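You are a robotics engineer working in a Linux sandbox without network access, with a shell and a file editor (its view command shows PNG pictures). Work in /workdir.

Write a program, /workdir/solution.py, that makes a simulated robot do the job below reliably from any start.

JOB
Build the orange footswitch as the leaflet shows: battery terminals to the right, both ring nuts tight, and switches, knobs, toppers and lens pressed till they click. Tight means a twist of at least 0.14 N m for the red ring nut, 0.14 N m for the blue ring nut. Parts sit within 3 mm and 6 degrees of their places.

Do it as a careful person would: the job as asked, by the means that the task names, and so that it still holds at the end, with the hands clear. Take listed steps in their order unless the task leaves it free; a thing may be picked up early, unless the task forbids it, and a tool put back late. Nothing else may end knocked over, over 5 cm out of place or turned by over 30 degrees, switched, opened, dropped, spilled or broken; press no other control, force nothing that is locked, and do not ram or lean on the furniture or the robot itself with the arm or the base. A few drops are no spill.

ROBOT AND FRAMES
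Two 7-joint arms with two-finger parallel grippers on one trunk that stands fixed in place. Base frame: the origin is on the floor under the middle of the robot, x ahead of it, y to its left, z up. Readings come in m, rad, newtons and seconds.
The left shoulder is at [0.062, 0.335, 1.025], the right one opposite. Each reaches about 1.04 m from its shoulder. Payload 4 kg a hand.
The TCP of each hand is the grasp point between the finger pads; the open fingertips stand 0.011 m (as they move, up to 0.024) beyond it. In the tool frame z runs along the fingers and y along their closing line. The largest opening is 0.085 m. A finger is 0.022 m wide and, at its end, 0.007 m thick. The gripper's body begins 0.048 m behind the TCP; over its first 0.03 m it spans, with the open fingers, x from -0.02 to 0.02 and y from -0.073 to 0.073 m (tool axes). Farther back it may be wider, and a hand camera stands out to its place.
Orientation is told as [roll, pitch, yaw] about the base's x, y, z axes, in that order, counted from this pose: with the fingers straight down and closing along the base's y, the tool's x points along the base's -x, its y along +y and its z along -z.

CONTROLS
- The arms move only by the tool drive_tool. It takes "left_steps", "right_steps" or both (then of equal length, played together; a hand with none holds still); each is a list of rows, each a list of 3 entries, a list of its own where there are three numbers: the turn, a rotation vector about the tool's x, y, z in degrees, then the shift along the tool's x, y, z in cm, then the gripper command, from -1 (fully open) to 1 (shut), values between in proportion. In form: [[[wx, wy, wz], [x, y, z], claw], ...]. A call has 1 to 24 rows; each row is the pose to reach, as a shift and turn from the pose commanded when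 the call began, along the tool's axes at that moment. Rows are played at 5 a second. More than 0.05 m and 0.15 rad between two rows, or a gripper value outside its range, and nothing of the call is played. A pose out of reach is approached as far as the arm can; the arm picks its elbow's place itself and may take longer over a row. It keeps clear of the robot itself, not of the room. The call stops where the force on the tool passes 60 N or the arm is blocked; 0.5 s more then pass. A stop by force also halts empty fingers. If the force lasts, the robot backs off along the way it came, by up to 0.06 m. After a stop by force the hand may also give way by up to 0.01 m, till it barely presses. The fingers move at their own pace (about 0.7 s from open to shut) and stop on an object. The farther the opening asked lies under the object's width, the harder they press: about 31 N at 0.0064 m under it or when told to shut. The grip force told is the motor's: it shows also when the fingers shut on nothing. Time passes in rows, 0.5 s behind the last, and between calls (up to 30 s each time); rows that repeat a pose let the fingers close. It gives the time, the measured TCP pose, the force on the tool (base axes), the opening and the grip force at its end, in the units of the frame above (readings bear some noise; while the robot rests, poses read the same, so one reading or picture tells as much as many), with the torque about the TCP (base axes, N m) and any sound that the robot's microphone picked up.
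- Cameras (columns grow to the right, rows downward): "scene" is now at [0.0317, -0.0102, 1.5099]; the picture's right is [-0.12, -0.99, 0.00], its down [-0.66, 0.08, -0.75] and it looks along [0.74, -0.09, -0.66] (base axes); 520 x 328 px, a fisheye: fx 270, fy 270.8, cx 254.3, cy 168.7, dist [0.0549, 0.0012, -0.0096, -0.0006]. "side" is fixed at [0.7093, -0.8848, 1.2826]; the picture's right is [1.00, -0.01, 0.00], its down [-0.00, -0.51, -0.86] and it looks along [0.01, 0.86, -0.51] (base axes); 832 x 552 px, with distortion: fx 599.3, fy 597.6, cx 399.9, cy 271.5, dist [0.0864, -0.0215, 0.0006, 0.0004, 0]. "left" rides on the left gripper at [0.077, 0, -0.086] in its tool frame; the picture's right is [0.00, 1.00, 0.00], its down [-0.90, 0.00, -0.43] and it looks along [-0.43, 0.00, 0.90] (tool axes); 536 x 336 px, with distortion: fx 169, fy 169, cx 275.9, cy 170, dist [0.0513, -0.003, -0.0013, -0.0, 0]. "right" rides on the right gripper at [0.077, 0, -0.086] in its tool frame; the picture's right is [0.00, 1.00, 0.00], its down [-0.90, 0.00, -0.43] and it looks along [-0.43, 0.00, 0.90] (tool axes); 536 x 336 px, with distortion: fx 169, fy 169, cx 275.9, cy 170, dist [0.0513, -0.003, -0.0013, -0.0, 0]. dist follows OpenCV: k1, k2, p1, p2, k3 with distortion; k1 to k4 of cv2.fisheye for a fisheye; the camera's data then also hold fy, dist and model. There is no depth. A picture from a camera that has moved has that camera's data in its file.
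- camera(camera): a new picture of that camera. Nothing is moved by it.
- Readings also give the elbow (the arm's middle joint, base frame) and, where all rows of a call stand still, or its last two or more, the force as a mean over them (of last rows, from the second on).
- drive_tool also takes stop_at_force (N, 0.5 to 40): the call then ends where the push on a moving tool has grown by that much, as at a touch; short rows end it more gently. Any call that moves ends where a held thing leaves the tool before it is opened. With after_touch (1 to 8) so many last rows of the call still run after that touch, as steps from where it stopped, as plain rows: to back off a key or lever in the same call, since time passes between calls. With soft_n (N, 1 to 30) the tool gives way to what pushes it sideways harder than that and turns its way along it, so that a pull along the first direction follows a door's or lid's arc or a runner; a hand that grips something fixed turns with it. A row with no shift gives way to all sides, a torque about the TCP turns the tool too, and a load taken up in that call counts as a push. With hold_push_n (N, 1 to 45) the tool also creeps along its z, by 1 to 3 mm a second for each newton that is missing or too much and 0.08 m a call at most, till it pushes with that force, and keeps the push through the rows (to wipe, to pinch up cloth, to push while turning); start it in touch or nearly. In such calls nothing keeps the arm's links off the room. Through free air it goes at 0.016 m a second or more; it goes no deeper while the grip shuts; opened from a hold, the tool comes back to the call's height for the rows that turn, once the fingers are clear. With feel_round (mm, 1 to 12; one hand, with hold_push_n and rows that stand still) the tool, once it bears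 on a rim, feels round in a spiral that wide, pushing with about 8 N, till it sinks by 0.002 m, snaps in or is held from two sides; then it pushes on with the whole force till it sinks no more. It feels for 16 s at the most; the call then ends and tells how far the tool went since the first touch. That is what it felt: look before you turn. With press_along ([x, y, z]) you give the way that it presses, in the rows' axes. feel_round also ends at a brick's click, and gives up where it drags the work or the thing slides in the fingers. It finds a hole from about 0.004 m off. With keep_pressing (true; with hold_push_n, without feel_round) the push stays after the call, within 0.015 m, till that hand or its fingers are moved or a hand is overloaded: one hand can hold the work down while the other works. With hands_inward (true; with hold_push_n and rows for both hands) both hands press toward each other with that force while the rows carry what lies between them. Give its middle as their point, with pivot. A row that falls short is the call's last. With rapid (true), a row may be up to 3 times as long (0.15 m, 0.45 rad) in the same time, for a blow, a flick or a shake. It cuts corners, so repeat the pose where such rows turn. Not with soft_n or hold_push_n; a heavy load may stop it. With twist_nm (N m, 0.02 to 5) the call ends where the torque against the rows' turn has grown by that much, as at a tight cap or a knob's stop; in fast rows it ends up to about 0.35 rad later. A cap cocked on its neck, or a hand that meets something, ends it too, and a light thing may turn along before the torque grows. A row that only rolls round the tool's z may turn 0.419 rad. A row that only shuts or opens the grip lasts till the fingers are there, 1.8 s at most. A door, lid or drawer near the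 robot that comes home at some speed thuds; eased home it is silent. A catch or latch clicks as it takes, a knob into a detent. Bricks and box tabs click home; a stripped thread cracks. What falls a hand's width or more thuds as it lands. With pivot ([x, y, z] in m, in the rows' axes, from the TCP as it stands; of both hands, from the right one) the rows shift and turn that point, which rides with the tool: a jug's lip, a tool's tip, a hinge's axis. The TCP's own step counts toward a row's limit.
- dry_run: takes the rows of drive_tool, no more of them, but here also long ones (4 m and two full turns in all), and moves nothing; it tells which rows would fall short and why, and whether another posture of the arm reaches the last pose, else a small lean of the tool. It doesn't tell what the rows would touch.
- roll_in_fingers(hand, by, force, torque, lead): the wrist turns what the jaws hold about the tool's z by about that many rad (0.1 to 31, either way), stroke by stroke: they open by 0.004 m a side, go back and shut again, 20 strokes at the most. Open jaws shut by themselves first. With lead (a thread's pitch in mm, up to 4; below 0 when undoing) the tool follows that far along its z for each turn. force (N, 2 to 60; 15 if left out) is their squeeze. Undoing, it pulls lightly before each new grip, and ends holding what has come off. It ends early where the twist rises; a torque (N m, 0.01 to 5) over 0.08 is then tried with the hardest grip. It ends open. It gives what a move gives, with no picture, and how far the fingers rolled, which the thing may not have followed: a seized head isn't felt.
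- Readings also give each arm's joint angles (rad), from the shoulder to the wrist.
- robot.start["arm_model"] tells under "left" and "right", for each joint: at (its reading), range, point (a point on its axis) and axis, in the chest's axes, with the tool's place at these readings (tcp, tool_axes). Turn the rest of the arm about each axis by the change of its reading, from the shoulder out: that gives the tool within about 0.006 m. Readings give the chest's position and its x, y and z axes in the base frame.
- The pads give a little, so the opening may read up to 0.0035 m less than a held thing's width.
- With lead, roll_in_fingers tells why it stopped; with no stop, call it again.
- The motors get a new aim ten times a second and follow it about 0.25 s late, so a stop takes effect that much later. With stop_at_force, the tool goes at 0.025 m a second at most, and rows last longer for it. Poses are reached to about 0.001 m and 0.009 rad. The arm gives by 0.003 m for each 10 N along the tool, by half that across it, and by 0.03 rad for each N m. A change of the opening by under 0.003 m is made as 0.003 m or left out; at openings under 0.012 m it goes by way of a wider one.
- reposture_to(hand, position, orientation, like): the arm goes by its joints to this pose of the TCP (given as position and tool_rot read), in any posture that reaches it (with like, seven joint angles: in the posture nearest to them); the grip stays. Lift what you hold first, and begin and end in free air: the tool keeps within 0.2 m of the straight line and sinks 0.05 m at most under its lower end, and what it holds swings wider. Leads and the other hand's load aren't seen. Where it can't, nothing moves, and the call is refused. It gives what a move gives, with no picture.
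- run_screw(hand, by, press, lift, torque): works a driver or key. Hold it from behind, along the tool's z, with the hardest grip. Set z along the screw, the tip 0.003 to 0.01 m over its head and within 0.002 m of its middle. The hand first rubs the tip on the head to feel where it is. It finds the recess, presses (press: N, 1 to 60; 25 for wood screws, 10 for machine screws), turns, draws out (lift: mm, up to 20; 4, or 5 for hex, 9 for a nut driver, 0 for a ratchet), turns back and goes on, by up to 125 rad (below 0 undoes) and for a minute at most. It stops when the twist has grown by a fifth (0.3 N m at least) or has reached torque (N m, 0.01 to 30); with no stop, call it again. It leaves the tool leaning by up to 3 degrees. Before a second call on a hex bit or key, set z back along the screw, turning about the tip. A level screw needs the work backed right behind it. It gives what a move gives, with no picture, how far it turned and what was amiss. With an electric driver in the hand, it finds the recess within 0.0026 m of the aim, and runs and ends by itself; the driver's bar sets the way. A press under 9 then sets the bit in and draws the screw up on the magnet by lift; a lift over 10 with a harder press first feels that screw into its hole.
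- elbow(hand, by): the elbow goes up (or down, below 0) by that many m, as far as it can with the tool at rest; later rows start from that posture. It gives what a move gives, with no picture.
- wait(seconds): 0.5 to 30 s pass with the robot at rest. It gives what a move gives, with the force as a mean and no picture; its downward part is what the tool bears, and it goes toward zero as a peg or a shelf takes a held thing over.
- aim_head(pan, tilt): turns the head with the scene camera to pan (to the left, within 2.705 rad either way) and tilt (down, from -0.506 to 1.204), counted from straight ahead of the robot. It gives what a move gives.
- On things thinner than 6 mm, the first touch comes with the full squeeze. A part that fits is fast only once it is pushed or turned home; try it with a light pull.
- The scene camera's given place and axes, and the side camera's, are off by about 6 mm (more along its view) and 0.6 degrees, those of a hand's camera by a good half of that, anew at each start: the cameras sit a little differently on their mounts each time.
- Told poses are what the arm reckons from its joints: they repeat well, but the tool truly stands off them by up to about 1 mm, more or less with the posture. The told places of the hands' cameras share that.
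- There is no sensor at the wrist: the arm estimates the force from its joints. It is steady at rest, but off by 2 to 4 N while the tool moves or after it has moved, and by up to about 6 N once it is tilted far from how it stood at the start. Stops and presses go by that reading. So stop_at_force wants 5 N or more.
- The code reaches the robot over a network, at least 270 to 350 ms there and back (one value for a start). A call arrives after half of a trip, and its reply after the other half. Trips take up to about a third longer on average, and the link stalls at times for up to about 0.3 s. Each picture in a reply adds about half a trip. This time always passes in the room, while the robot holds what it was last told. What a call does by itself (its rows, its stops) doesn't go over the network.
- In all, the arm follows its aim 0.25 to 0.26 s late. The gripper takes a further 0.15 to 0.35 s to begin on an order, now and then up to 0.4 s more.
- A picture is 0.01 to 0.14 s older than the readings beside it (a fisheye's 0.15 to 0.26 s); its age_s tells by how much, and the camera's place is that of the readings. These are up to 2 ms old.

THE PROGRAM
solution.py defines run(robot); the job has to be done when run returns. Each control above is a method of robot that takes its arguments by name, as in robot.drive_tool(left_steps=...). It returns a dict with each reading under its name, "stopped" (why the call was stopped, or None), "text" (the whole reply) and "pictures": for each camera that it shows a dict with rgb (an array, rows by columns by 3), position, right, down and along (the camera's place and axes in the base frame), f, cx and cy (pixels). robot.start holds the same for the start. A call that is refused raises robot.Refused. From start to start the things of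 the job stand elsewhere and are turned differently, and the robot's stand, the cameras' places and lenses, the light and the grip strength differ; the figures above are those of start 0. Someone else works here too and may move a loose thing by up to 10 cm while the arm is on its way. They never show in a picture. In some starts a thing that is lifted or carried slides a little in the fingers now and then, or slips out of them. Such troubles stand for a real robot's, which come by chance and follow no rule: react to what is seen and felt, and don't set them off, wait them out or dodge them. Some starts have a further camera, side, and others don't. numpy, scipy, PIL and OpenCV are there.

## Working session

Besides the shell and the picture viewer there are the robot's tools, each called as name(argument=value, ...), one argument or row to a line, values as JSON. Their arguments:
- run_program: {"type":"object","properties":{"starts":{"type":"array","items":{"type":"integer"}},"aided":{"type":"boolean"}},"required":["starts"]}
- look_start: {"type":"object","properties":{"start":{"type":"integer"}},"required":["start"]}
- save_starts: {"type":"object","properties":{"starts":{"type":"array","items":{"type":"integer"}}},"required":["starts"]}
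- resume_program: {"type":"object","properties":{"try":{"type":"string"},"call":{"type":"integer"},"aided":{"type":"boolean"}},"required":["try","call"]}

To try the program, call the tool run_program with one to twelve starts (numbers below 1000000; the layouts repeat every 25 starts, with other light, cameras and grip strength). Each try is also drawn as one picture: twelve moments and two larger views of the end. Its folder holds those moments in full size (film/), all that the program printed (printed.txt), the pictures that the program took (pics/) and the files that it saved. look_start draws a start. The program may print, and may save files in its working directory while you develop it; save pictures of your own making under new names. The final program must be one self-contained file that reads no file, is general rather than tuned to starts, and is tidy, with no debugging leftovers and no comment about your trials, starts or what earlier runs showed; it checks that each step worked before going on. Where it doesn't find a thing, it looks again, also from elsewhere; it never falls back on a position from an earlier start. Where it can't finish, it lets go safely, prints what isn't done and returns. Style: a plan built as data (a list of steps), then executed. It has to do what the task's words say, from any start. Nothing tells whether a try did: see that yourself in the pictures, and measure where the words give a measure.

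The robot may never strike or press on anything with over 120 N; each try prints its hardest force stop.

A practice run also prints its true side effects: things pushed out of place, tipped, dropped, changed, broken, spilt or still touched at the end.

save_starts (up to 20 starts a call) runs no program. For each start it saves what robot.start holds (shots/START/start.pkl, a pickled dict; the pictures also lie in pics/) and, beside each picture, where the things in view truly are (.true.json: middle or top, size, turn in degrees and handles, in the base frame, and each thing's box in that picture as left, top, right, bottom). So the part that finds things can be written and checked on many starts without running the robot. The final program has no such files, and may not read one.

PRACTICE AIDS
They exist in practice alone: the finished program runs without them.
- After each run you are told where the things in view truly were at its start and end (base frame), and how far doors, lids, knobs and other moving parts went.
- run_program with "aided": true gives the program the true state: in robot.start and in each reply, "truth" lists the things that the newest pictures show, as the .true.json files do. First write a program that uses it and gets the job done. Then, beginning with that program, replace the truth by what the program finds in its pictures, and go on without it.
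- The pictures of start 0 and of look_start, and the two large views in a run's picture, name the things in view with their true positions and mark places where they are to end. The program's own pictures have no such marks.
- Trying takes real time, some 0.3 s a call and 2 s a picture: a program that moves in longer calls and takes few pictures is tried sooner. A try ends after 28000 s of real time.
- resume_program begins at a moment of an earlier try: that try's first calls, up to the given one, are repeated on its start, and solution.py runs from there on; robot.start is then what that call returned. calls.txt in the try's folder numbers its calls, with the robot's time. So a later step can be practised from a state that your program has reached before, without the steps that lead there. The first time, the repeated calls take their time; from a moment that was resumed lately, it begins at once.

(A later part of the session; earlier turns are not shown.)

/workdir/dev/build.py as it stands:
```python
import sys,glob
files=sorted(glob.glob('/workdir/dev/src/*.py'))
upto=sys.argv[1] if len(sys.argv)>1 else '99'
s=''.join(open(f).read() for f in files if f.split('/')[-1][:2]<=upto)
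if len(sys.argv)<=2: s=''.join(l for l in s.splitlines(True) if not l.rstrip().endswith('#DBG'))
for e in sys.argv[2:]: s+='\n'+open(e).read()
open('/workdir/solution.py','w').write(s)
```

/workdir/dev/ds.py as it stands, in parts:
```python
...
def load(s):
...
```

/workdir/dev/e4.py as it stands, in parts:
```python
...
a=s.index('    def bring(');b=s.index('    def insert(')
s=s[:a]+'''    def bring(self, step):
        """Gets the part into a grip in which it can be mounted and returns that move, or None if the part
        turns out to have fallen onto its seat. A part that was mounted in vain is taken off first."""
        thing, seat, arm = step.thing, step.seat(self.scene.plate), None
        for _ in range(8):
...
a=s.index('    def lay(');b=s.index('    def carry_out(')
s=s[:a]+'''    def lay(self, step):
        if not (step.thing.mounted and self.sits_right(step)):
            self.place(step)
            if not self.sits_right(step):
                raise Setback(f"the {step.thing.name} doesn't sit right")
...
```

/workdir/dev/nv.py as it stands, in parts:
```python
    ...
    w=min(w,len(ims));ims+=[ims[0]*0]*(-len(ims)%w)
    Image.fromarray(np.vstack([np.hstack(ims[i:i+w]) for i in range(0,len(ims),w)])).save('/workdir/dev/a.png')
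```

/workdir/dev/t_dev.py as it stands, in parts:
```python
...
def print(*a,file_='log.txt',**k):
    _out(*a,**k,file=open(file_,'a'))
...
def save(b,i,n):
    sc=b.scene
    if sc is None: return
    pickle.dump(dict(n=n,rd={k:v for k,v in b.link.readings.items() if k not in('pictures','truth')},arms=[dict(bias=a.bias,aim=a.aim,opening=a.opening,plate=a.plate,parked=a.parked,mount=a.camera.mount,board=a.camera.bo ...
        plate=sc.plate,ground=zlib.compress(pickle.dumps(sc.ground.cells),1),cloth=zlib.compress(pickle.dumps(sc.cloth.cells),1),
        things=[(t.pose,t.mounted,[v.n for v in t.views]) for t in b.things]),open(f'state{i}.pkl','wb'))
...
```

View /workdir/runs/029_start9022/film.png

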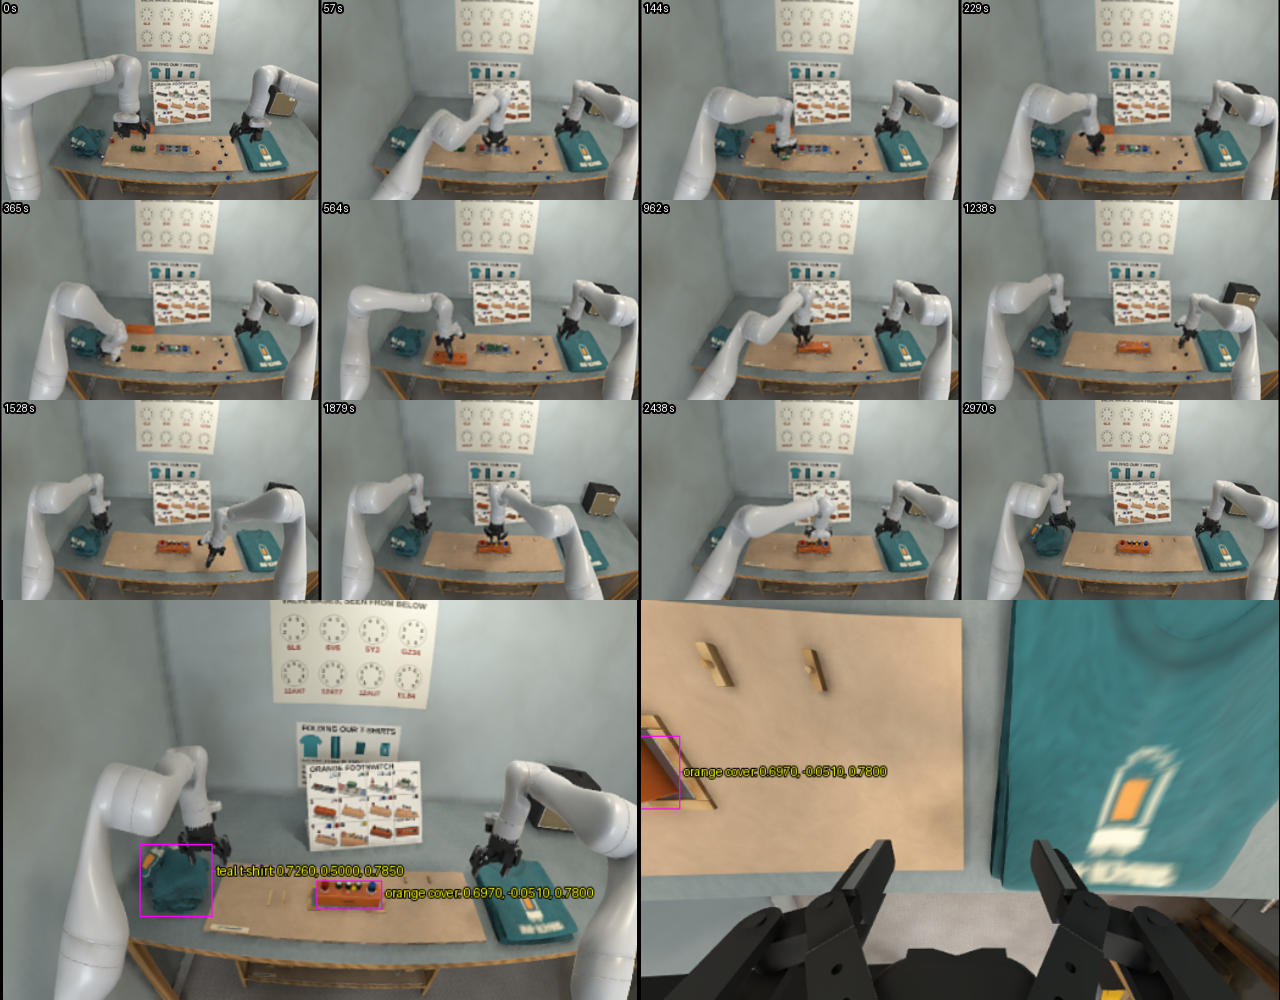

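```bash
cd /workdir/runs/029_start9022; ls . ; ls pics | wc -l; wc -l calls.txt; sed -n 500,580p calls.txt | cut -c1-200
```

```text
calls.txt
film
film.png
pics
printed.txt
solution.py
576
1264 calls.txt
500 1363.2 s drive_tool
501 1363.6 s camera
502 1367.9 s drive_tool
503 1368.3 s camera
504 1370.0 s drive_tool
505 1371.7 s drive_tool
506 1373.2 s drive_tool
507 1374.7 s drive_tool
508 1379.3 s drive_tool
509 1379.7 s camera
510 1381.4 s drive_tool
511 1384.0 s drive_tool
512 1387.0 s drive_tool
513 1388.3 s drive_tool
514 1389.8 s drive_tool
515 1391.5 s drive_tool
516 1396.8 s drive_tool
517 1397.2 s camera
518 1402.0 s drive_tool
519 1402.3 s camera
520 1407.3 s drive_tool
521 1409.8 s elbow
522 1410.9 s drive_tool
523 1411.3 s camera
524 1418.6 s drive_tool
525 1420.6 s elbow
526 1421.7 s drive_tool
527 1422.1 s camera
528 1423.8 s drive_tool
529 1425.6 s drive_tool
530 1427.1 s drive_tool
531 1428.6 s drive_tool
532 1430.2 s elbow
533 1431.3 s drive_tool
534 1435.0 s drive_tool
535 1437.6 s elbow
536 1438.7 s drive_tool
537 1440.9 s drive_tool
538 1442.4 s elbow
539 1443.5 s drive_tool
540 1443.8 s camera
541 1445.2 s drive_tool
542 1448.1 s drive_tool
543 1449.5 s drive_tool
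544 1451.6 s drive_tool
545 1454.8 s drive_tool
546 1457.9 s drive_tool
547 1458.3 s camera
548 1463.1 s drive_tool
549 1465.2 s elbow
550 1466.3 s drive_tool
551 1466.7 s camera
552 1471.7 s drive_tool
553 1473.4 s elbow
554 1474.6 s drive_tool
555 1475.0 s camera
556 1481.9 s drive_tool
557 1484.1 s elbow
558 1485.2 s drive_tool
559 1487.5 s drive_tool
560 1489.1 s elbow
561 1490.2 s drive_tool
562 1490.6 s camera
563 1492.4 s drive_tool
564 1494.5 s drive_tool
565 1496.1 s drive_tool
566 1497.6 s drive_tool
567 1499.1 s elbow
568 1500.2 s drive_tool
569 1502.5 s drive_tool
570 1504.8 s drive_tool
571 1507.4 s drive_tool
572 1508.7 s elbow
573 1509.8 s drive_tool
574 1512.8 s drive_tool
575 1514.8 s elbow
576 1515.8 s drive_tool
577 1516.2 s camera
578 1517.5 s drive_tool
579 1520.6 s drive_tool
580 1522.1 s drive_tool
```

```bash
cd /workdir/runs/029_start9022; sed -n 580,700p calls.txt | cut -c1-60 | paste - - - -; ls pics | grep png | tail -220 | head -80 | tr '\n' ' '; cat /workdir/dev/mk.sh; cat /workdir/dev/mont.py
```

```text
580 1522.1 s drive_tool	581 1523.5 s drive_tool	582 1527.7 s drive_tool	583 1528.1 s camera
584 1532.8 s drive_tool	585 1533.2 s camera	586 1537.0 s drive_tool	587 1537.4 s camera
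588 1539.1 s drive_tool	589 1540.8 s drive_tool	590 1542.5 s drive_tool	591 1544.0 s drive_tool
592 1547.0 s drive_tool	593 1547.4 s camera	594 1549.1 s drive_tool	595 1551.8 s drive_tool
596 1554.9 s drive_tool	597 1556.1 s drive_tool	598 1557.6 s drive_tool	599 1559.4 s drive_tool
600 1564.0 s drive_tool	601 1564.4 s camera	602 1569.1 s drive_tool	603 1569.6 s camera
604 1575.2 s drive_tool	605 1577.5 s drive_tool	606 1579.3 s elbow	607 1580.4 s drive_tool
608 1580.9 s camera	609 1584.5 s elbow	610 1585.6 s drive_tool	611 1588.3 s drive_tool
612 1590.0 s elbow	613 1591.1 s drive_tool	614 1591.5 s camera	615 1593.1 s drive_tool
616 1595.0 s drive_tool	617 1596.6 s drive_tool	618 1598.1 s drive_tool	619 1599.8 s elbow
620 1600.9 s drive_tool	621 1604.1 s drive_tool	622 1605.7 s elbow	623 1606.9 s drive_tool
624 1607.3 s camera	625 1608.6 s drive_tool	626 1611.3 s drive_tool	627 1613.0 s drive_tool
628 1614.7 s drive_tool	629 1618.3 s drive_tool	630 1618.7 s camera	631 1623.5 s drive_tool
632 1625.4 s elbow	633 1626.5 s drive_tool	634 1626.9 s camera	635 1633.4 s drive_tool
636 1635.5 s elbow	637 1636.6 s drive_tool	638 1639.4 s drive_tool	639 1641.0 s elbow
640 1642.0 s drive_tool	641 1642.4 s camera	642 1644.1 s drive_tool	643 1645.9 s drive_tool
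644 1647.5 s drive_tool	645 1649.0 s drive_tool	646 1650.7 s elbow	647 1651.7 s drive_tool
648 1655.0 s drive_tool	649 1656.7 s elbow	650 1657.8 s drive_tool	651 1660.1 s drive_tool
652 1661.5 s elbow	653 1662.5 s drive_tool	654 1662.9 s camera	655 1664.2 s drive_tool
656 1666.8 s drive_tool	657 1668.3 s drive_tool	658 1669.9 s drive_tool	659 1671.9 s drive_tool
660 1675.9 s drive_tool	661 1676.2 s camera	662 1681.0 s drive_tool	663 1682.4 s elbow
664 1683.5 s drive_tool	665 1683.8 s camera	666 1685.7 s elbow	667 1686.8 s drive_tool
668 1691.3 s drive_tool	669 1693.0 s elbow	670 1694.1 s drive_tool	671 1694.5 s camera
672 1698.6 s elbow	673 1699.9 s drive_tool	674 1703.1 s drive_tool	675 1703.5 s camera
676 1705.2 s drive_tool	677 1707.1 s drive_tool	678 1708.8 s drive_tool	679 1710.3 s drive_tool
680 1714.3 s drive_tool	681 1716.2 s elbow	682 1717.3 s drive_tool	683 1720.8 s drive_tool
684 1722.7 s elbow	685 1723.8 s drive_tool	686 1724.2 s camera	687 1725.6 s drive_tool
688 1728.4 s drive_tool	689 1729.7 s drive_tool	690 1731.4 s drive_tool	691 1734.7 s drive_tool
692 1735.0 s camera	693 1739.8 s drive_tool	694 1740.2 s camera	695 1745.0 s drive_tool
696 1746.9 s elbow	697 1748.0 s drive_tool	698 1748.4 s camera	699 1752.2 s elbow
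700 1753.2 s drive_tool			
1172_right.png 1174_right.png 1176_right.png 1180_right.png 1185_left.png 1188_right.png 118_left.png 1191_right.png 1194_left.png 1197_left.png 1200_right.png 1202_right.png 1206_right.png 1209_left.png 120_left.png 1212_left.png 1220_left.png 1226_right.png 1228_right.png 1231_right.png 1235_left.png 1241_left.png 1243_left.png 1245_left.png 1247_left.png 1249_left.png 1251_left.png 1253_left.png 1256_right.png 1258_right.png 1262_right.png 1264_right.png 1266_right.png 1268_right.png 1270_right.png 1272_right.png 1275_right.png 1280_right.png 1282_right.png 1284_right.png 1288_right.png 1290_right.png 1292_right.png 1295_left.png 1297_left.png 1299_left.png 1301_left.png 1303_left.png 1308_right.png 1310_right.png 1314_right.png 131_left.png 1321_right.png 1329_right.png 1331_right.png 1333_right.png 138_left.png 140_left.png 142_left.png 159_left.png 167_left.png 171_left.png 174_left.png 180_left.png 191_left.png 197_left.png 200_left.png 212_left.png 222_left.png 227_left.png 230_right.png 237_right.png 244_left.png 249_left.png 253_left.png 259_left.png 261_left.png 268_left.png 274_left.png 277_left.png #!/bin/bash
# mk.sh UPTO [folder step]
cd /workdir/dev; python3 build.py 89 t_dev.py
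if [ -n "$2" ]; then echo "RESUME=('$2',$3)" >> ../solution.py; python3 -c "import pickle;print('call',pickle.load(open('/workdir/runs/$2/state$3.pkl','rb'))['n'])"; else echo "RESUME=None" >> ../solution.py; fi
echo "UPTO=$1" >> ../solution.py; python3 -m pyflakes ../solution.py 2>/dev/null | head; python3 -c "import ast;ast.parse(open('/workdir/solution.py').read())"
import sys
from PIL import Image
def mont(files,out,cols=2,scale=1.5,crop=None):
    ims=[Image.open(f).convert('RGB') if isinstance(f,str) else Image.fromarray(f) for f in files]
    if crop: ims=[i.crop(crop) for i in ims]
    ims=[i.resize((int(i.width*scale),int(i.height*scale)),Image.BICUBIC) for i in ims]
    w=max(i.width for i in ims);h=max(i.height for i in ims)
    W=Image.new('RGB',(w*cols,h*((len(ims)+cols-1)//cols)))
    for k,i in enumerate(ims): W.paste(i,((k%cols)*w,(k//cols)*h))
    W.save(out)
```

```bash
cd /workdir/runs/029_start9022; python3 - <<'E'
import glob,json,re,cv2,numpy as np
from PIL import Image
fs=sorted(glob.glob('pics/*.png'),key=lambda f:int(re.findall(r'\d+',f)[0]))
rows=[]
for f in fs:
    n=int(re.findall(r'\d+',f)[0])
    if 590<n<800:
        j=json.load(open(f[:-4]+'.json'));rows.append(f);print(f,np.round(j['position'],3),np.round(j['along'],2),{k:v for k,v in j.items() if k in('clock','time')})
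print(list(j))
E
```

```text
pics/596_right.png [ 0.599 -0.324  0.907] [-0.    0.67 -0.74] {}
pics/604_right.png [ 0.536 -0.215  0.882] [ 0.37 -0.21 -0.9 ] {}
pics/608_right.png [ 0.634 -0.188  0.882] [-0.21 -0.38 -0.9 ] {}
pics/612_right.png [ 0.661 -0.289  0.882] [-0.37  0.22 -0.9 ] {}
pics/619_right.png [ 0.602 -0.203  0.925] [-0.03 -0.51 -0.86] {}
pics/634_right.png [ 0.598 -0.135  0.858] [ 0.01 -0.76 -0.65] {}
pics/641_right.png [ 0.634 -0.187  0.876] [-0.21 -0.38 -0.9 ] {}
pics/643_right.png [ 0.66  -0.287  0.877] [-0.37  0.22 -0.9 ] {}
pics/645_right.png [ 0.674 -0.266  0.894] [-0.42  0.1  -0.9 ] {}
pics/651_right.png [ 0.77  -0.139  0.982] [-0.42  0.11 -0.9 ] {}
pics/659_right.png [ 0.586 -0.397  0.866] [-0.42  0.11 -0.9 ] {}
pics/661_right.png [ 0.538 -0.3    0.879] [-0.11 -0.41 -0.9 ] {}
pics/666_right.png [ 0.495 -0.455  0.879] [ 0.11  0.42 -0.9 ] {}
pics/672_right.png [ 0.498 -0.409  0.906] [ 0.05  0.08 -1.  ] {}
pics/682_right.png [ 0.599 -0.299  0.886] [-0.01  0.53 -0.85] {}
pics/689_right.png [ 0.616 -0.28   0.877] [-0.11  0.42 -0.9 ] {}
pics/693_right.png [ 0.668 -0.193  0.877] [-0.42 -0.11 -0.9 ] {}
pics/700_right.png [ 0.604 -0.264  0.915] [-0.1   0.56 -0.82] {}
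pics/713_right.png [ 0.598 -0.085  0.845] [ 0.   -0.82 -0.57] {}
pics/720_right.png [ 0.617 -0.14   0.876] [-0.11 -0.42 -0.9 ] {}
pics/724_right.png [ 0.667 -0.228  0.877] [-0.42  0.11 -0.9 ] {}
pics/731_right.png [ 0.578 -0.281  0.878] [ 0.11  0.42 -0.9 ] {}
pics/735_right.png [ 0.568 -0.315  0.866] [ 0.19  0.68 -0.7 ] {}
pics/746_right.png [ 0.598 -0.147  0.905] [ 0.01 -0.32 -0.95] {}
pics/752_right.png [ 0.598 -0.139  0.876] [ 0.   -0.43 -0.9 ] {}
pics/754_right.png [ 0.67  -0.21   0.878] [-0.43  0.   -0.9 ] {}
pics/758_right.png [ 0.598 -0.284  0.878] [ 0.    0.43 -0.9 ] {}
pics/764_right.png [ 0.598 -0.246  0.917] [ 0.    0.09 -1.  ] {}
pics/770_right.png [ 0.598 -0.3    0.886] [ 0.    0.53 -0.85] {}
pics/776_right.png [ 0.598 -0.283  0.878] [-0.    0.43 -0.9 ] {}
pics/781_right.png [ 0.67  -0.21   0.877] [-0.43 -0.01 -0.9 ] {}
pics/788_right.png [ 0.603 -0.27   0.914] [-0.04  0.57 -0.82] {}
pics/799_right.png [ 0.598 -0.085  0.845] [-0.01 -0.82 -0.57] {}
['position', 'right', 'down', 'along', 'f', 'cx', 'cy', 'fy', 'dist', 'model', 'age_s']
```

```bash
cd /workdir/runs/029_start9022; cat > /workdir/dev/pv.py <<'E'
# pv.py RUNFOLDER from to [crop] : contact sheet of a clean run's pictures
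import glob,json,re,cv2,sys,numpy as np
from PIL import Image
d='/workdir/runs/'+sys.argv[1];a,b=int(sys.argv[2]),int(sys.argv[3])
fs=sorted(glob.glob(d+'/pics/*.png'),key=lambda f:int(re.findall(r'\d+',f)[-1]))
ims=[]
for f in fs:
    n=int(re.findall(r'\d+',f)[-1])
    if a<=n<=b and ('left' in f or 'right' in f):
        im=np.array(Image.open(f).convert('RGB'))
        im=cv2.resize(im[80:290,171:381],(315,315),interpolation=cv2.INTER_CUBIC) if len(sys.argv)>4 else im.copy()
        ims.append(cv2.putText(im,f.split('/')[-1][:-4],(3,14),0,.5,(255,255,0),1))
w=5 if len(sys.argv)>4 else 3
ims+=[ims[0]*0]*(-len(ims)%w)
Image.fromarray(np.vstack([np.hstack(ims[i:i+w]) for i in range(0,len(ims),w)])).save('/workdir/dev/a.png')
E
python3 /workdir/dev/pv.py 029_start9022 655 800 c
```

```text
(no output)
```

View /workdir/dev/a.png

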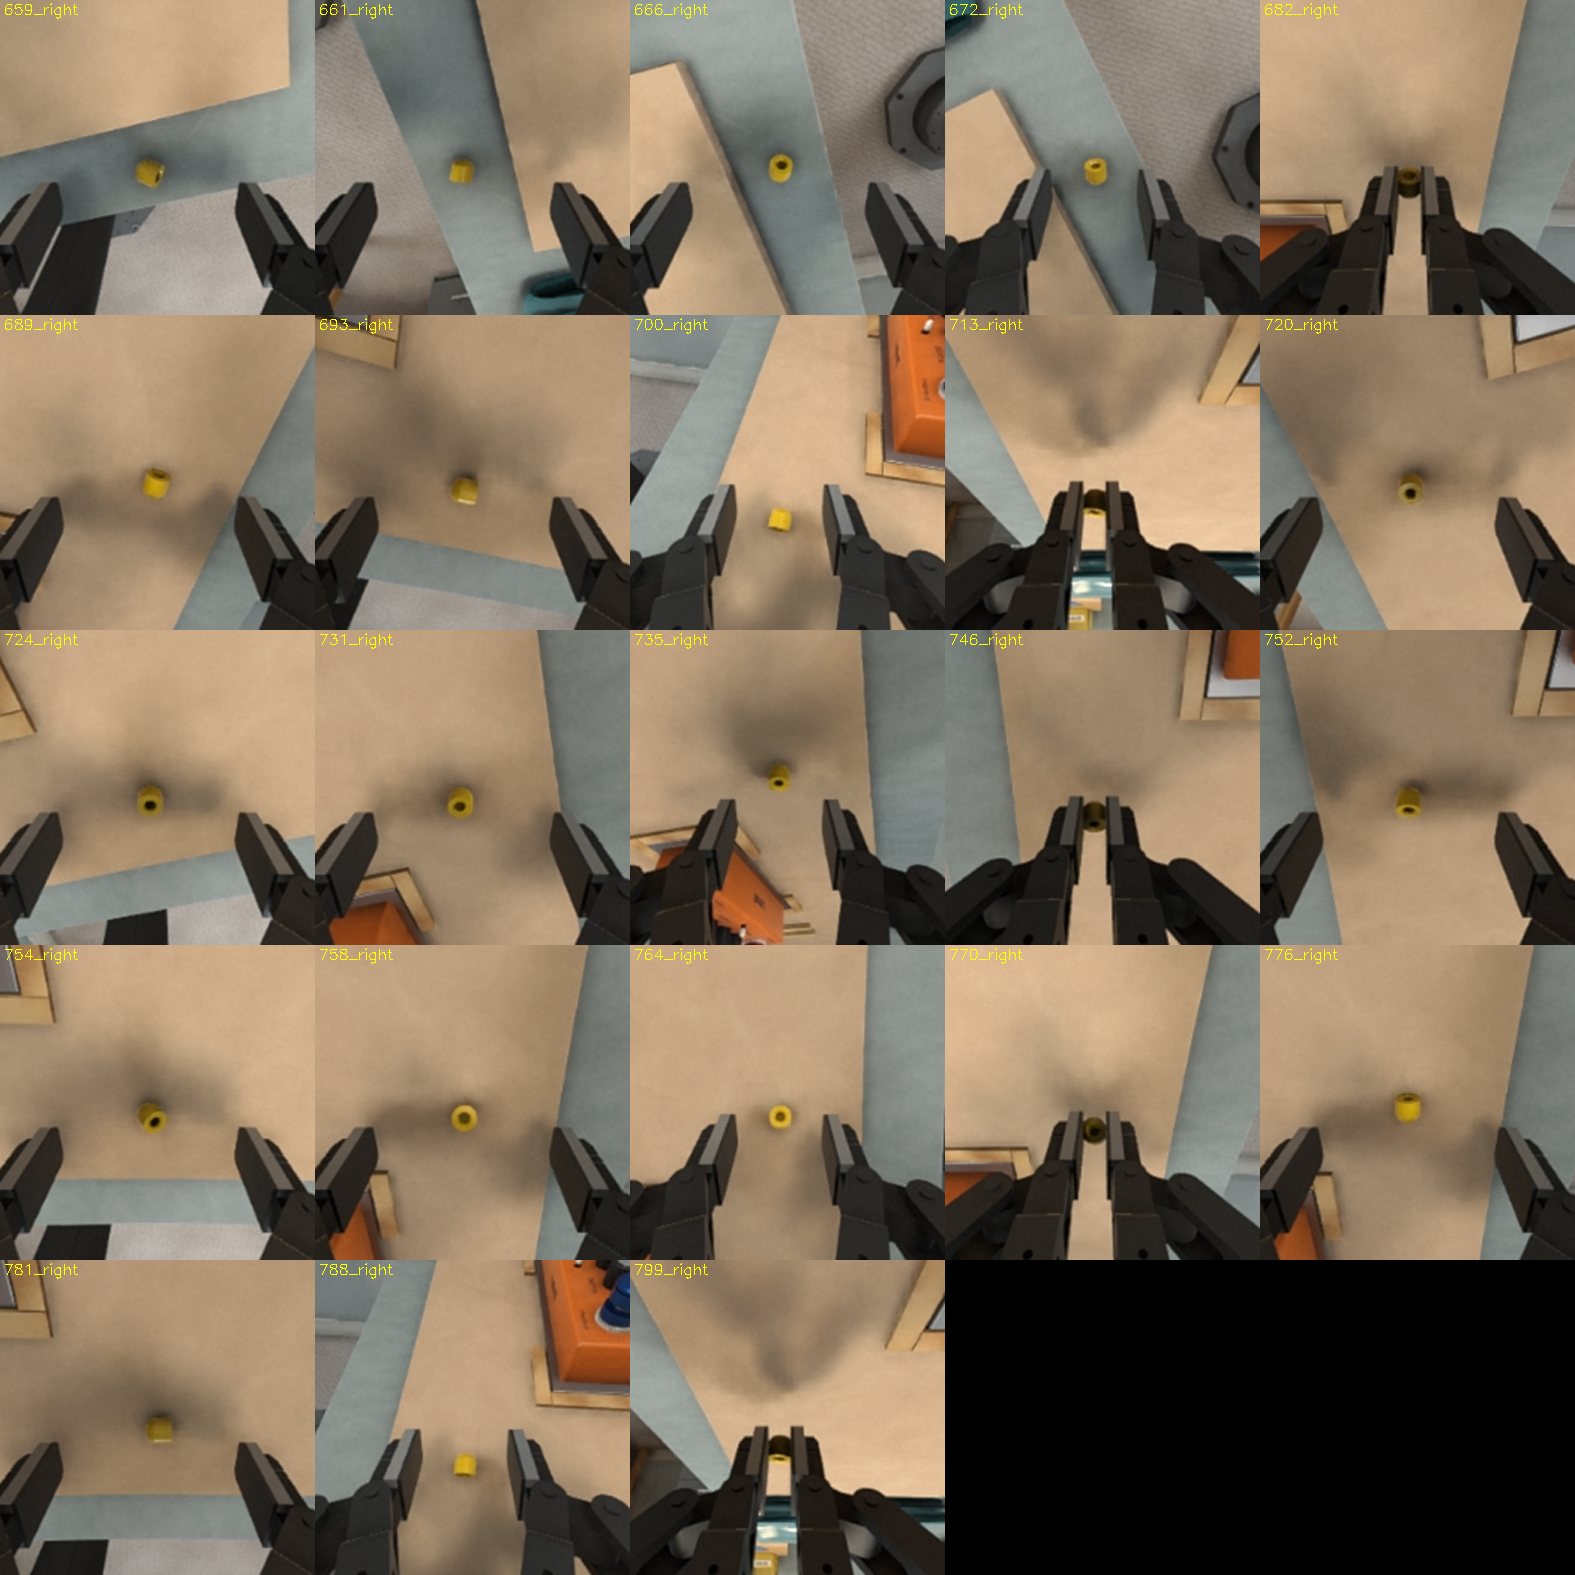

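```bash
cd /workdir/dev; python3 pv.py 029_start9022 801 935 c; cat src/20_vision.py
```

```text
# ------------------------------------------------------------------ the gripper

_LOOK = np.arcsin(0.4303)
MOUNT = pose([0.077, 0, -0.0864], np.array([[0, 1, 0], [-np.cos(_LOOK), 0, -np.sin(_LOOK)],
                                            [-np.sin(_LOOK), 0, np.cos(_LOOK)]]).T)
WIDEST = 0.085


def tip_depth(width):
    """How far the fingertips stand beyond the TCP at this opening."""
    return np.sqrt(0.05715 ** 2 - (width / 2 - 0.0055) ** 2) - 0.0329


def finger_bodies(width):
    """Convex bodies that enclose the two fingers and the palm, in the tool frame."""
    w, tip = width / 2 / MM, tip_depth(width) / MM
    one = [box(22, (w, w + 7.5), (tip - 38, tip)),
           box(16, (w, w + 15), (tip - 45, tip - 12)),
           np.vstack([box(36, (w + 1, w + 22), (tip - 52, tip - 37)), box(39, (6, 22), (-85, -75)),
                      box(28, (w + 20, w + 32), (tip - 62, tip - 45)), box(28, (30, 64), (-95, -65))])]
    return one + [b * [1, -1, 1] for b in one] + [box(40, 76, (-95, -48))]


def pads(width):
    """The two finger pads as a shape in the tool frame; only their inner edges and tips show clearly."""
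    w, tip = width / 2 / MM + 0.1, tip_depth(width) / MM + 0.9
    a = np.radians([0, 30, 60, 90])
    corner = np.c_[5.7 + 5.3 * np.cos(a), tip - 5.3 + 5.3 * np.sin(a)]
    x, z = np.vstack([[[11, tip - 25]], corner, corner[::-1] * [-1, 1], [[-11, tip - 25]]]).T
    kind = Kind([Piece(np.vstack([np.c_[x, np.full(10, side * y), z] for y in (w, w + 6)]) * MM, "finger")
                 for side in (1, -1)])

    def clear(P):
        x, y, z = (P / MM).T
        return (z > tip - 24) & ((abs(y) < w + 0.01) & (x < 10.9) | (z > tip - 5.4) & (x > 5.6))

    return kind, clear


# ------------------------------------------------------------------ pictures

BENCH_HEIGHT = 0.757
BOARD_COLOUR = np.array([0.90, 0.73, 0.55])
# Hue from, hue to (degrees) and least saturation, once the board has been balanced to BOARD_COLOUR.
HUES = {"red": (-25, 16, 0.36), "orange": (13, 28, 0.55), "yellow": (38, 65, 0.52),
        "green": (62, 160, 0.17), "teal": (160, 198, 0.25), "blue": (196, 325, 0.24)}
DETAILS = {"cap", "hole", "busy", "recess"}


def ramp(x, at, width):
    return np.clip((x - at) / width + 0.5, 0, 1)


def to_hsv(rgb):
    hsv = cv2.cvtColor(np.asarray(rgb, np.float32).reshape(1, -1, 3), cv2.COLOR_RGB2HSV)
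    return np.moveaxis(hsv.reshape(rgb.shape), -1, 0)


def likeness(rgb, colour):
    """How well each pixel fits the named colour, from 0 to 1."""
    hue, sat, val = to_hsv(rgb)
    if colour == "dark":
        return ramp(-val, -0.39, 0.16) * ramp(-sat * val, -0.17, 0.06)
    if colour in ("finger", "hole"):
        return ramp(-val, -0.55, 0.45)
    if colour in ("white", "cap"):
        return ramp(-sat, -0.24, 0.14) * ramp(val, 0.55, 0.2)
    low, high, least = HUES[colour]
    # Shaded sides take on the board's tint: blue turns a dull purple, red turns brown.
    if colour == "blue":
        least = np.interp(hue, (235, 260), (least, 0.11))
    if colour == "red":
        high, least = np.interp(val, (0.3, 0.5), (21, high)), np.interp(wrap(hue, 360), (14, 19), (least, 0.58))
    off = np.abs(wrap(hue - (low + high) / 2, 360))
    return ramp(-off, -(high - low) / 2, 6) * ramp(sat, least, 0.14) * ramp(val, 0.07, 0.06)


def fill(image, points, value):
    """Paints the convex hull of the points."""
    hull = cv2.convexHull(np.clip(points, -4000, 4000).astype(np.float32))
    cv2.fillConvexPoly(image, np.round(hull * 8).astype(np.int32), value, shift=3)
    return image


def disc(radius):
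    return cv2.getStructuringElement(cv2.MORPH_ELLIPSE, (2 * radius + 1,) * 2)


class Camera:
    """What is known of a hand camera: its true place on the tool and how it renders the board."""

    def __init__(self):
        self.mount, self.board = MOUNT, None


class View:
    """A picture of a hand camera, freed of lens distortion and balanced on the board's colour."""

    def __init__(self, picture, camera, width):
        self.camera, self.width = camera, width
        self.focal = np.array([picture["f"], picture.get("fy", picture["f"])])
        self.centre = np.array([picture["cx"], picture["cy"]])
        axes = np.array([picture["right"], picture["down"], picture["along"]]).T
        self.tool = pose(picture["position"], turn(turn_of(axes))) @ inv(MOUNT)
        raw = np.asarray(picture["rgb"], np.float32) / 255
        self.size = np.array(raw.shape[1::-1])
        K = np.vstack([np.c_[np.diag(self.focal), self.centre], EZ])
        source = cv2.initUndistortRectifyMap(K, np.array(picture.get("dist", np.zeros(5)), float), None, K,
                                             tuple(self.size.tolist()), cv2.CV_32FC2)[0]
        raw = np.clip(cv2.remap(raw, source, None, cv2.INTER_CUBIC, borderMode=cv2.BORDER_REPLICATE), 0, 1)
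        self.framed = ((source > 2) & (source < self.size - 3)).all(-1)
        self.free = self.framed & ~self.paint(finger_bodies(width), inv(camera.mount), 3)
        self.balance(raw)
        self.rgb = (raw * (BOARD_COLOUR / camera.board)).astype(np.float32)
        self.maps = {}

    @property
    def eye(self):
        return self.tool @ self.camera.mount

    def balance(self, raw):
        """Follows how the camera renders the board, which takes up most of its first picture of the bench."""
        rows, cols = np.mgrid[2:self.size[1]:4, 2:self.size[0]:4].reshape(2, -1)
        x, y, _ = self.on_level(np.c_[cols, rows], BENCH_HEIGHT).T
        colours, bench = raw[rows, cols], self.free[rows, cols] & (x > 0.55) & (x < 0.83)
        if self.camera.board is None:
            self.camera.board = np.median(colours[bench & (abs(y) < 0.3)], 0)
        hue, sat, val = to_hsv(colours * (BOARD_COLOUR / self.camera.board))
        colours = colours[bench & (hue > 20) & (hue < 44) & (sat > 0.24) & (sat < 0.54) & (val > 0.35)]
        if len(colours) > 150:
            unclipped = colours[colours[:, 0] < 0.98]
            tints = unclipped if len(unclipped) > 60 else colours
            self.camera.board = np.median(tints / tints[:, 1:2], 0) * np.percentile(colours[:, 1], 60)

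    def pixels(self, C):
        """Pixels of points given in the camera's frame."""
        return C[..., :2] / np.maximum(C[..., 2:], 0.004) * self.focal + self.centre

    def project(self, X):
        return self.pixels(apply(inv(self.eye), X))

    def on_level(self, uv, z):
        eye = self.eye
        rays = np.c_[(uv - self.centre) / self.focal, np.ones(len(uv))] @ eye[:3, :3].T
        return eye[:3, 3] + rays * ((z - eye[2, 3]) / np.minimum(rays[:, 2], -1e-3))[:, None]

    def at(self, image, uv):
        """The image's values at these pixels; zero outside it."""
        inside = ((uv > -0.5) & (uv < self.size - 0.5)).all(-1)
        cols, rows = np.moveaxis(np.round(np.where(inside[..., None], uv, 0)).astype(int), -1, 0)
        return image[rows, cols] * inside

    def paint(self, bodies, place, grow):
        """Mask of convex bodies whose frame has this place in the camera's frame."""
        mask = np.zeros(self.size[::-1], np.uint8)
        for corners in bodies:
            fill(mask, self.pixels(apply(place, corners)), 1)
        return cv2.dilate(mask, disc(grow)) > 0

    def map(self, colour):
        """Each pixel's likeness to a colour, to fine detail ("busy"), or to a dark recess in red or blue."""
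        if colour not in self.maps:
            smooth = cv2.GaussianBlur(self.rgb, (0, 0), 0.6)
            if colour == "busy":
                level = np.log(smooth.max(-1) + 0.1)
                slope = np.hypot(cv2.Sobel(level, -1, 1, 0), cv2.Sobel(level, -1, 0, 1)) / 8
                self.maps[colour] = ramp(cv2.blur(slope, (3, 3)), 0.05, 0.06)
            elif colour == "recess":
                coloured = np.maximum(self.map("red"), self.map("blue"))
                level = smooth.max(-1) * coloured
                filled = cv2.morphologyEx(level, cv2.MORPH_CLOSE, disc(6))
                self.maps[colour] = cv2.dilate(ramp(1 - level / (filled + 0.02), 0.14, 0.16), disc(1)) * coloured
            else:
                self.maps[colour] = likeness(smooth, colour)
        return self.maps[colour]

    def sample(self, uv):
        return cv2.remap(self.rgb, uv.astype(np.float32), None, cv2.INTER_LINEAR, borderMode=cv2.BORDER_REPLICATE)


# ------------------------------------------------------------------ matching shapes to pictures

class Sight:
    """How a shape should appear in a view. `place` is its pose in the camera's frame.

    Only the pixels in `free` count, and only the points of the shape that `clear` accepts.
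    """

    def __init__(self, view, kind, place, free, clear=None):
        self.view, self.kind, self.place, self.free, self.clear = view, kind, place, free, clear
        self.colours = [None] + [{"recess": kind.colour, "busy": None, "hole": None}.get(p.colour, p.colour)
                                 for p in kind.pieces]

    def pixels(self, P):
        return self.view.pixels(apply(self.place, P))

    def draw(self):
        """The window that holds the shape, its magnification, and the number of the piece at each place."""
        view, pieces = self.view, self.kind.pieces
        outlines = [self.pixels(p.corners) for p in pieces]
        margin = 2 + 0.005 * view.focal[0] / max(self.place[2, 3], 0.05)
        corners = np.vstack(outlines)
        low = np.clip(corners.min(0) - margin, 0, view.size - 2).astype(int)
        high = np.clip(corners.max(0) + margin, low + 2, view.size).astype(int)
        zoom = int(np.clip(150 // (high - low).max(), 1, 4))
        labels = np.zeros((high - low)[::-1] * zoom, np.uint8)
        eye = inv(self.place)[2, 3]

        def distance(n):
            z = pieces[n].corners[:, 2]
            return max(z.min() - eye, eye - z.max(), 0)

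        def inset(uv):
            uv = (uv - low + 0.5) * zoom - 0.5
            outward = uv - uv.mean(0)
            return uv - 0.45 * outward / (np.linalg.norm(outward, axis=1, keepdims=True) + 1e-9)

        for n in sorted(range(len(pieces)), key=distance, reverse=True):
            fill(labels, inset(outlines[n]), n + 1)
            if pieces[n].bore:
                near, far = (fill(np.zeros_like(labels), inset(self.pixels(ring)), 1) for ring in self.kind.bores[n])
                labels[(near & far) > 0] = 0
        return np.s_[low[1]:high[1], low[0]:high[0]], zoom, labels

    def tally(self):
        """Areas in pixels: where drawing and picture share the shape's colour, where either has it,
        where details are drawn, and where they are found."""
        window, _, labels = self.draw()
        free, own = self.free[window], self.kind.colour

        def share(chosen):
            image = cv2.LUT(labels, np.r_[chosen, np.zeros(256 - len(chosen))].astype(np.float32))
            return cv2.resize(image, free.shape[::-1], interpolation=cv2.INTER_AREA)

        drawn = cv2.GaussianBlur(share([c == own for c in self.colours]), (3, 3), 0.6) * free
        seen = self.view.map(own)[window] * free
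        sums = np.array([(drawn * seen).sum(), (drawn ** 2 + seen ** 2 - drawn * seen).sum(), 0, 0])
        for detail in {p.colour for p in self.kind.pieces} & DETAILS:
            drawn = share([False] + [p.colour == detail for p in self.kind.pieces]) * free
            sums[2:] += drawn.sum(), (drawn * self.view.map(detail)[window]).sum()
        return sums

    def rim(self, corners, spacing=1.5):
        """Points along the outline of a convex body, with their pixels and outward normals."""
        uv = self.pixels(corners)
        tails = cv2.convexHull(uv.astype(np.float32), returnPoints=False)[:, 0]
        heads = np.roll(tails, -1)
        sides = uv[heads] - uv[tails]
        lengths = np.linalg.norm(sides, axis=1) + 1e-9
        ends = np.cumsum(np.minimum(lengths, 600))
        along = np.arange(spacing / 2, ends[-1], max(spacing, ends[-1] / 250))
        k = np.searchsorted(ends, along)
        t = 1 - (ends[k] - along) / np.minimum(lengths, 600)[k]
        P = corners[tails[k]] + t[:, None] * (corners[heads[k]] - corners[tails[k]])
        return P, self.pixels(P), np.c_[sides[k, 1], -sides[k, 0]] / lengths[k, None]

    def borders(self):
        """Yields the visible borders of each colour: the colour, points, pixels, and normals out of it."""
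        window, zoom, labels = self.draw()
        low, colours = np.array([window[1].start, window[0].start]), np.array(self.colours, object)

        def label(uv):
            zoomed = np.round((uv - low + 0.5) * zoom - 0.5)
            cols, rows = np.clip(zoomed, 0, np.array(labels.shape[::-1]) - 1).astype(int).T
            return labels[rows, cols]

        for n, piece in enumerate(self.kind.pieces):
            for corners, sense in [(piece.corners, 1)] + [(ring, -1) for ring in self.kind.bores[n]]:
                P, uv, normal = self.rim(corners)
                normal = normal * sense
                inner, outer = label(uv - normal), label(uv + normal)
                keep = (inner == n + 1) & (colours[inner] != colours[outer]) & (apply(self.place, P)[:, 2] > 0.02)
                keep &= self.view.at(self.free, uv + 2 * normal) & self.view.at(self.free, uv - 2 * normal)
                if self.clear:
                    keep &= self.clear(P)
                if self.colours[n + 1] is None:
                    colour, normal, keep = self.kind.colour, -normal, keep & (colours[outer] == self.kind.colour)
                else:
                    colour = self.colours[n + 1]
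                if keep.any():
                    yield colour, P[keep], uv[keep], normal[keep]

    def match(self, reach):
        """Seeks each border in the picture, up to `reach` pixels off.

        Returns a row of point, pixel and normal for each find, and how many points were tried.
        """
        steps = np.arange(-reach - 2.5, reach + 2.6, 0.5)
        k = np.arange(5, len(steps) - 5)
        finds, tried = [np.zeros((0, 7))], 0
        for colour, P, uv, normal in self.borders():
            profile = self.view.sample(uv[:, None] + steps[:, None] * normal[:, None])
            sums = np.cumsum(np.c_[np.zeros(len(P)), likeness(profile, colour)], 1)
            drop = ((sums[:, k] - sums[:, k - 4]) - (sums[:, k + 5] - sums[:, k + 1])) / 4
            best = np.argmax(drop * (1 - 0.3 * (steps[k] / reach) ** 2), 1)
            rows, near = np.arange(len(P)), k[best][:, None] + np.arange(-3, 4)
            slope = ((profile[rows[:, None], near + 1] - profile[rows[:, None], near - 1]) ** 2).sum(-1)
            weight = slope ** 2 * np.array([0.2, 0.6, 1, 1, 1, 0.6, 0.2]) + 1e-12
            edge = uv + ((weight * steps[near]).sum(1) / weight.sum(1))[:, None] * normal
            finds.append(np.c_[P, edge, normal][(drop[rows, best] > 0.4) & self.view.at(self.free, edge)])
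            tried += len(P)
        return np.vstack(finds), tried


def score(sights):
    """How well the pictures show the shape: about 0.9 for a match, 0 for nothing."""
    shared, either, detailed, found = sum(sight.tally() for sight in sights) + np.zeros(4)
    return shared / (either + 10) + 0.2 * (found - 0.4 * detailed) / (detailed + 0.02 * either + 1)


def fit(sights, spread, reaches=(5, 3, 2), worth=np.inf):
    """Finds the numbers x for which the borders of sights(x) lie on the pictures' edges.

    `spread` tells how far each number may be from zero, and all edges together count as `worth`
    measurements at most. Returns x and the share of the borders that lies on an edge.
    """
    spread = np.asarray(spread, float)
    x, share = np.zeros(len(spread)), 0.0
    for reach in reaches:
        finds, tried = zip(*[sight.match(reach) for sight in sights(x)])
        if sum(map(len, finds)) < 8:
            return x, 0.0

        def misses(x):
            return np.concatenate([((sight.pixels(f[:, :3]) - f[:, 3:5]) * f[:, 5:]).sum(1)
                                   for sight, f in zip(sights(x), finds)])

        r = misses(x)
        J = np.stack([(misses(x + 1e-5 * e) - r) / 1e-5 for e in np.eye(len(x))], 1)
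        step = np.zeros(len(x))
        for _ in range(6):
            weight = min(worth / len(r), 1) / (1 + ((r + J @ step) / (0.25 * reach)) ** 2)
            step = -np.linalg.solve(J.T @ (J * weight[:, None]) + np.diag(spread ** -2),
                                    J.T @ (weight * r) + x / spread ** 2)
        x = x + step
        share = float((np.abs(r + J @ step) < 1.0).sum() / sum(tried))
    return x, share
```

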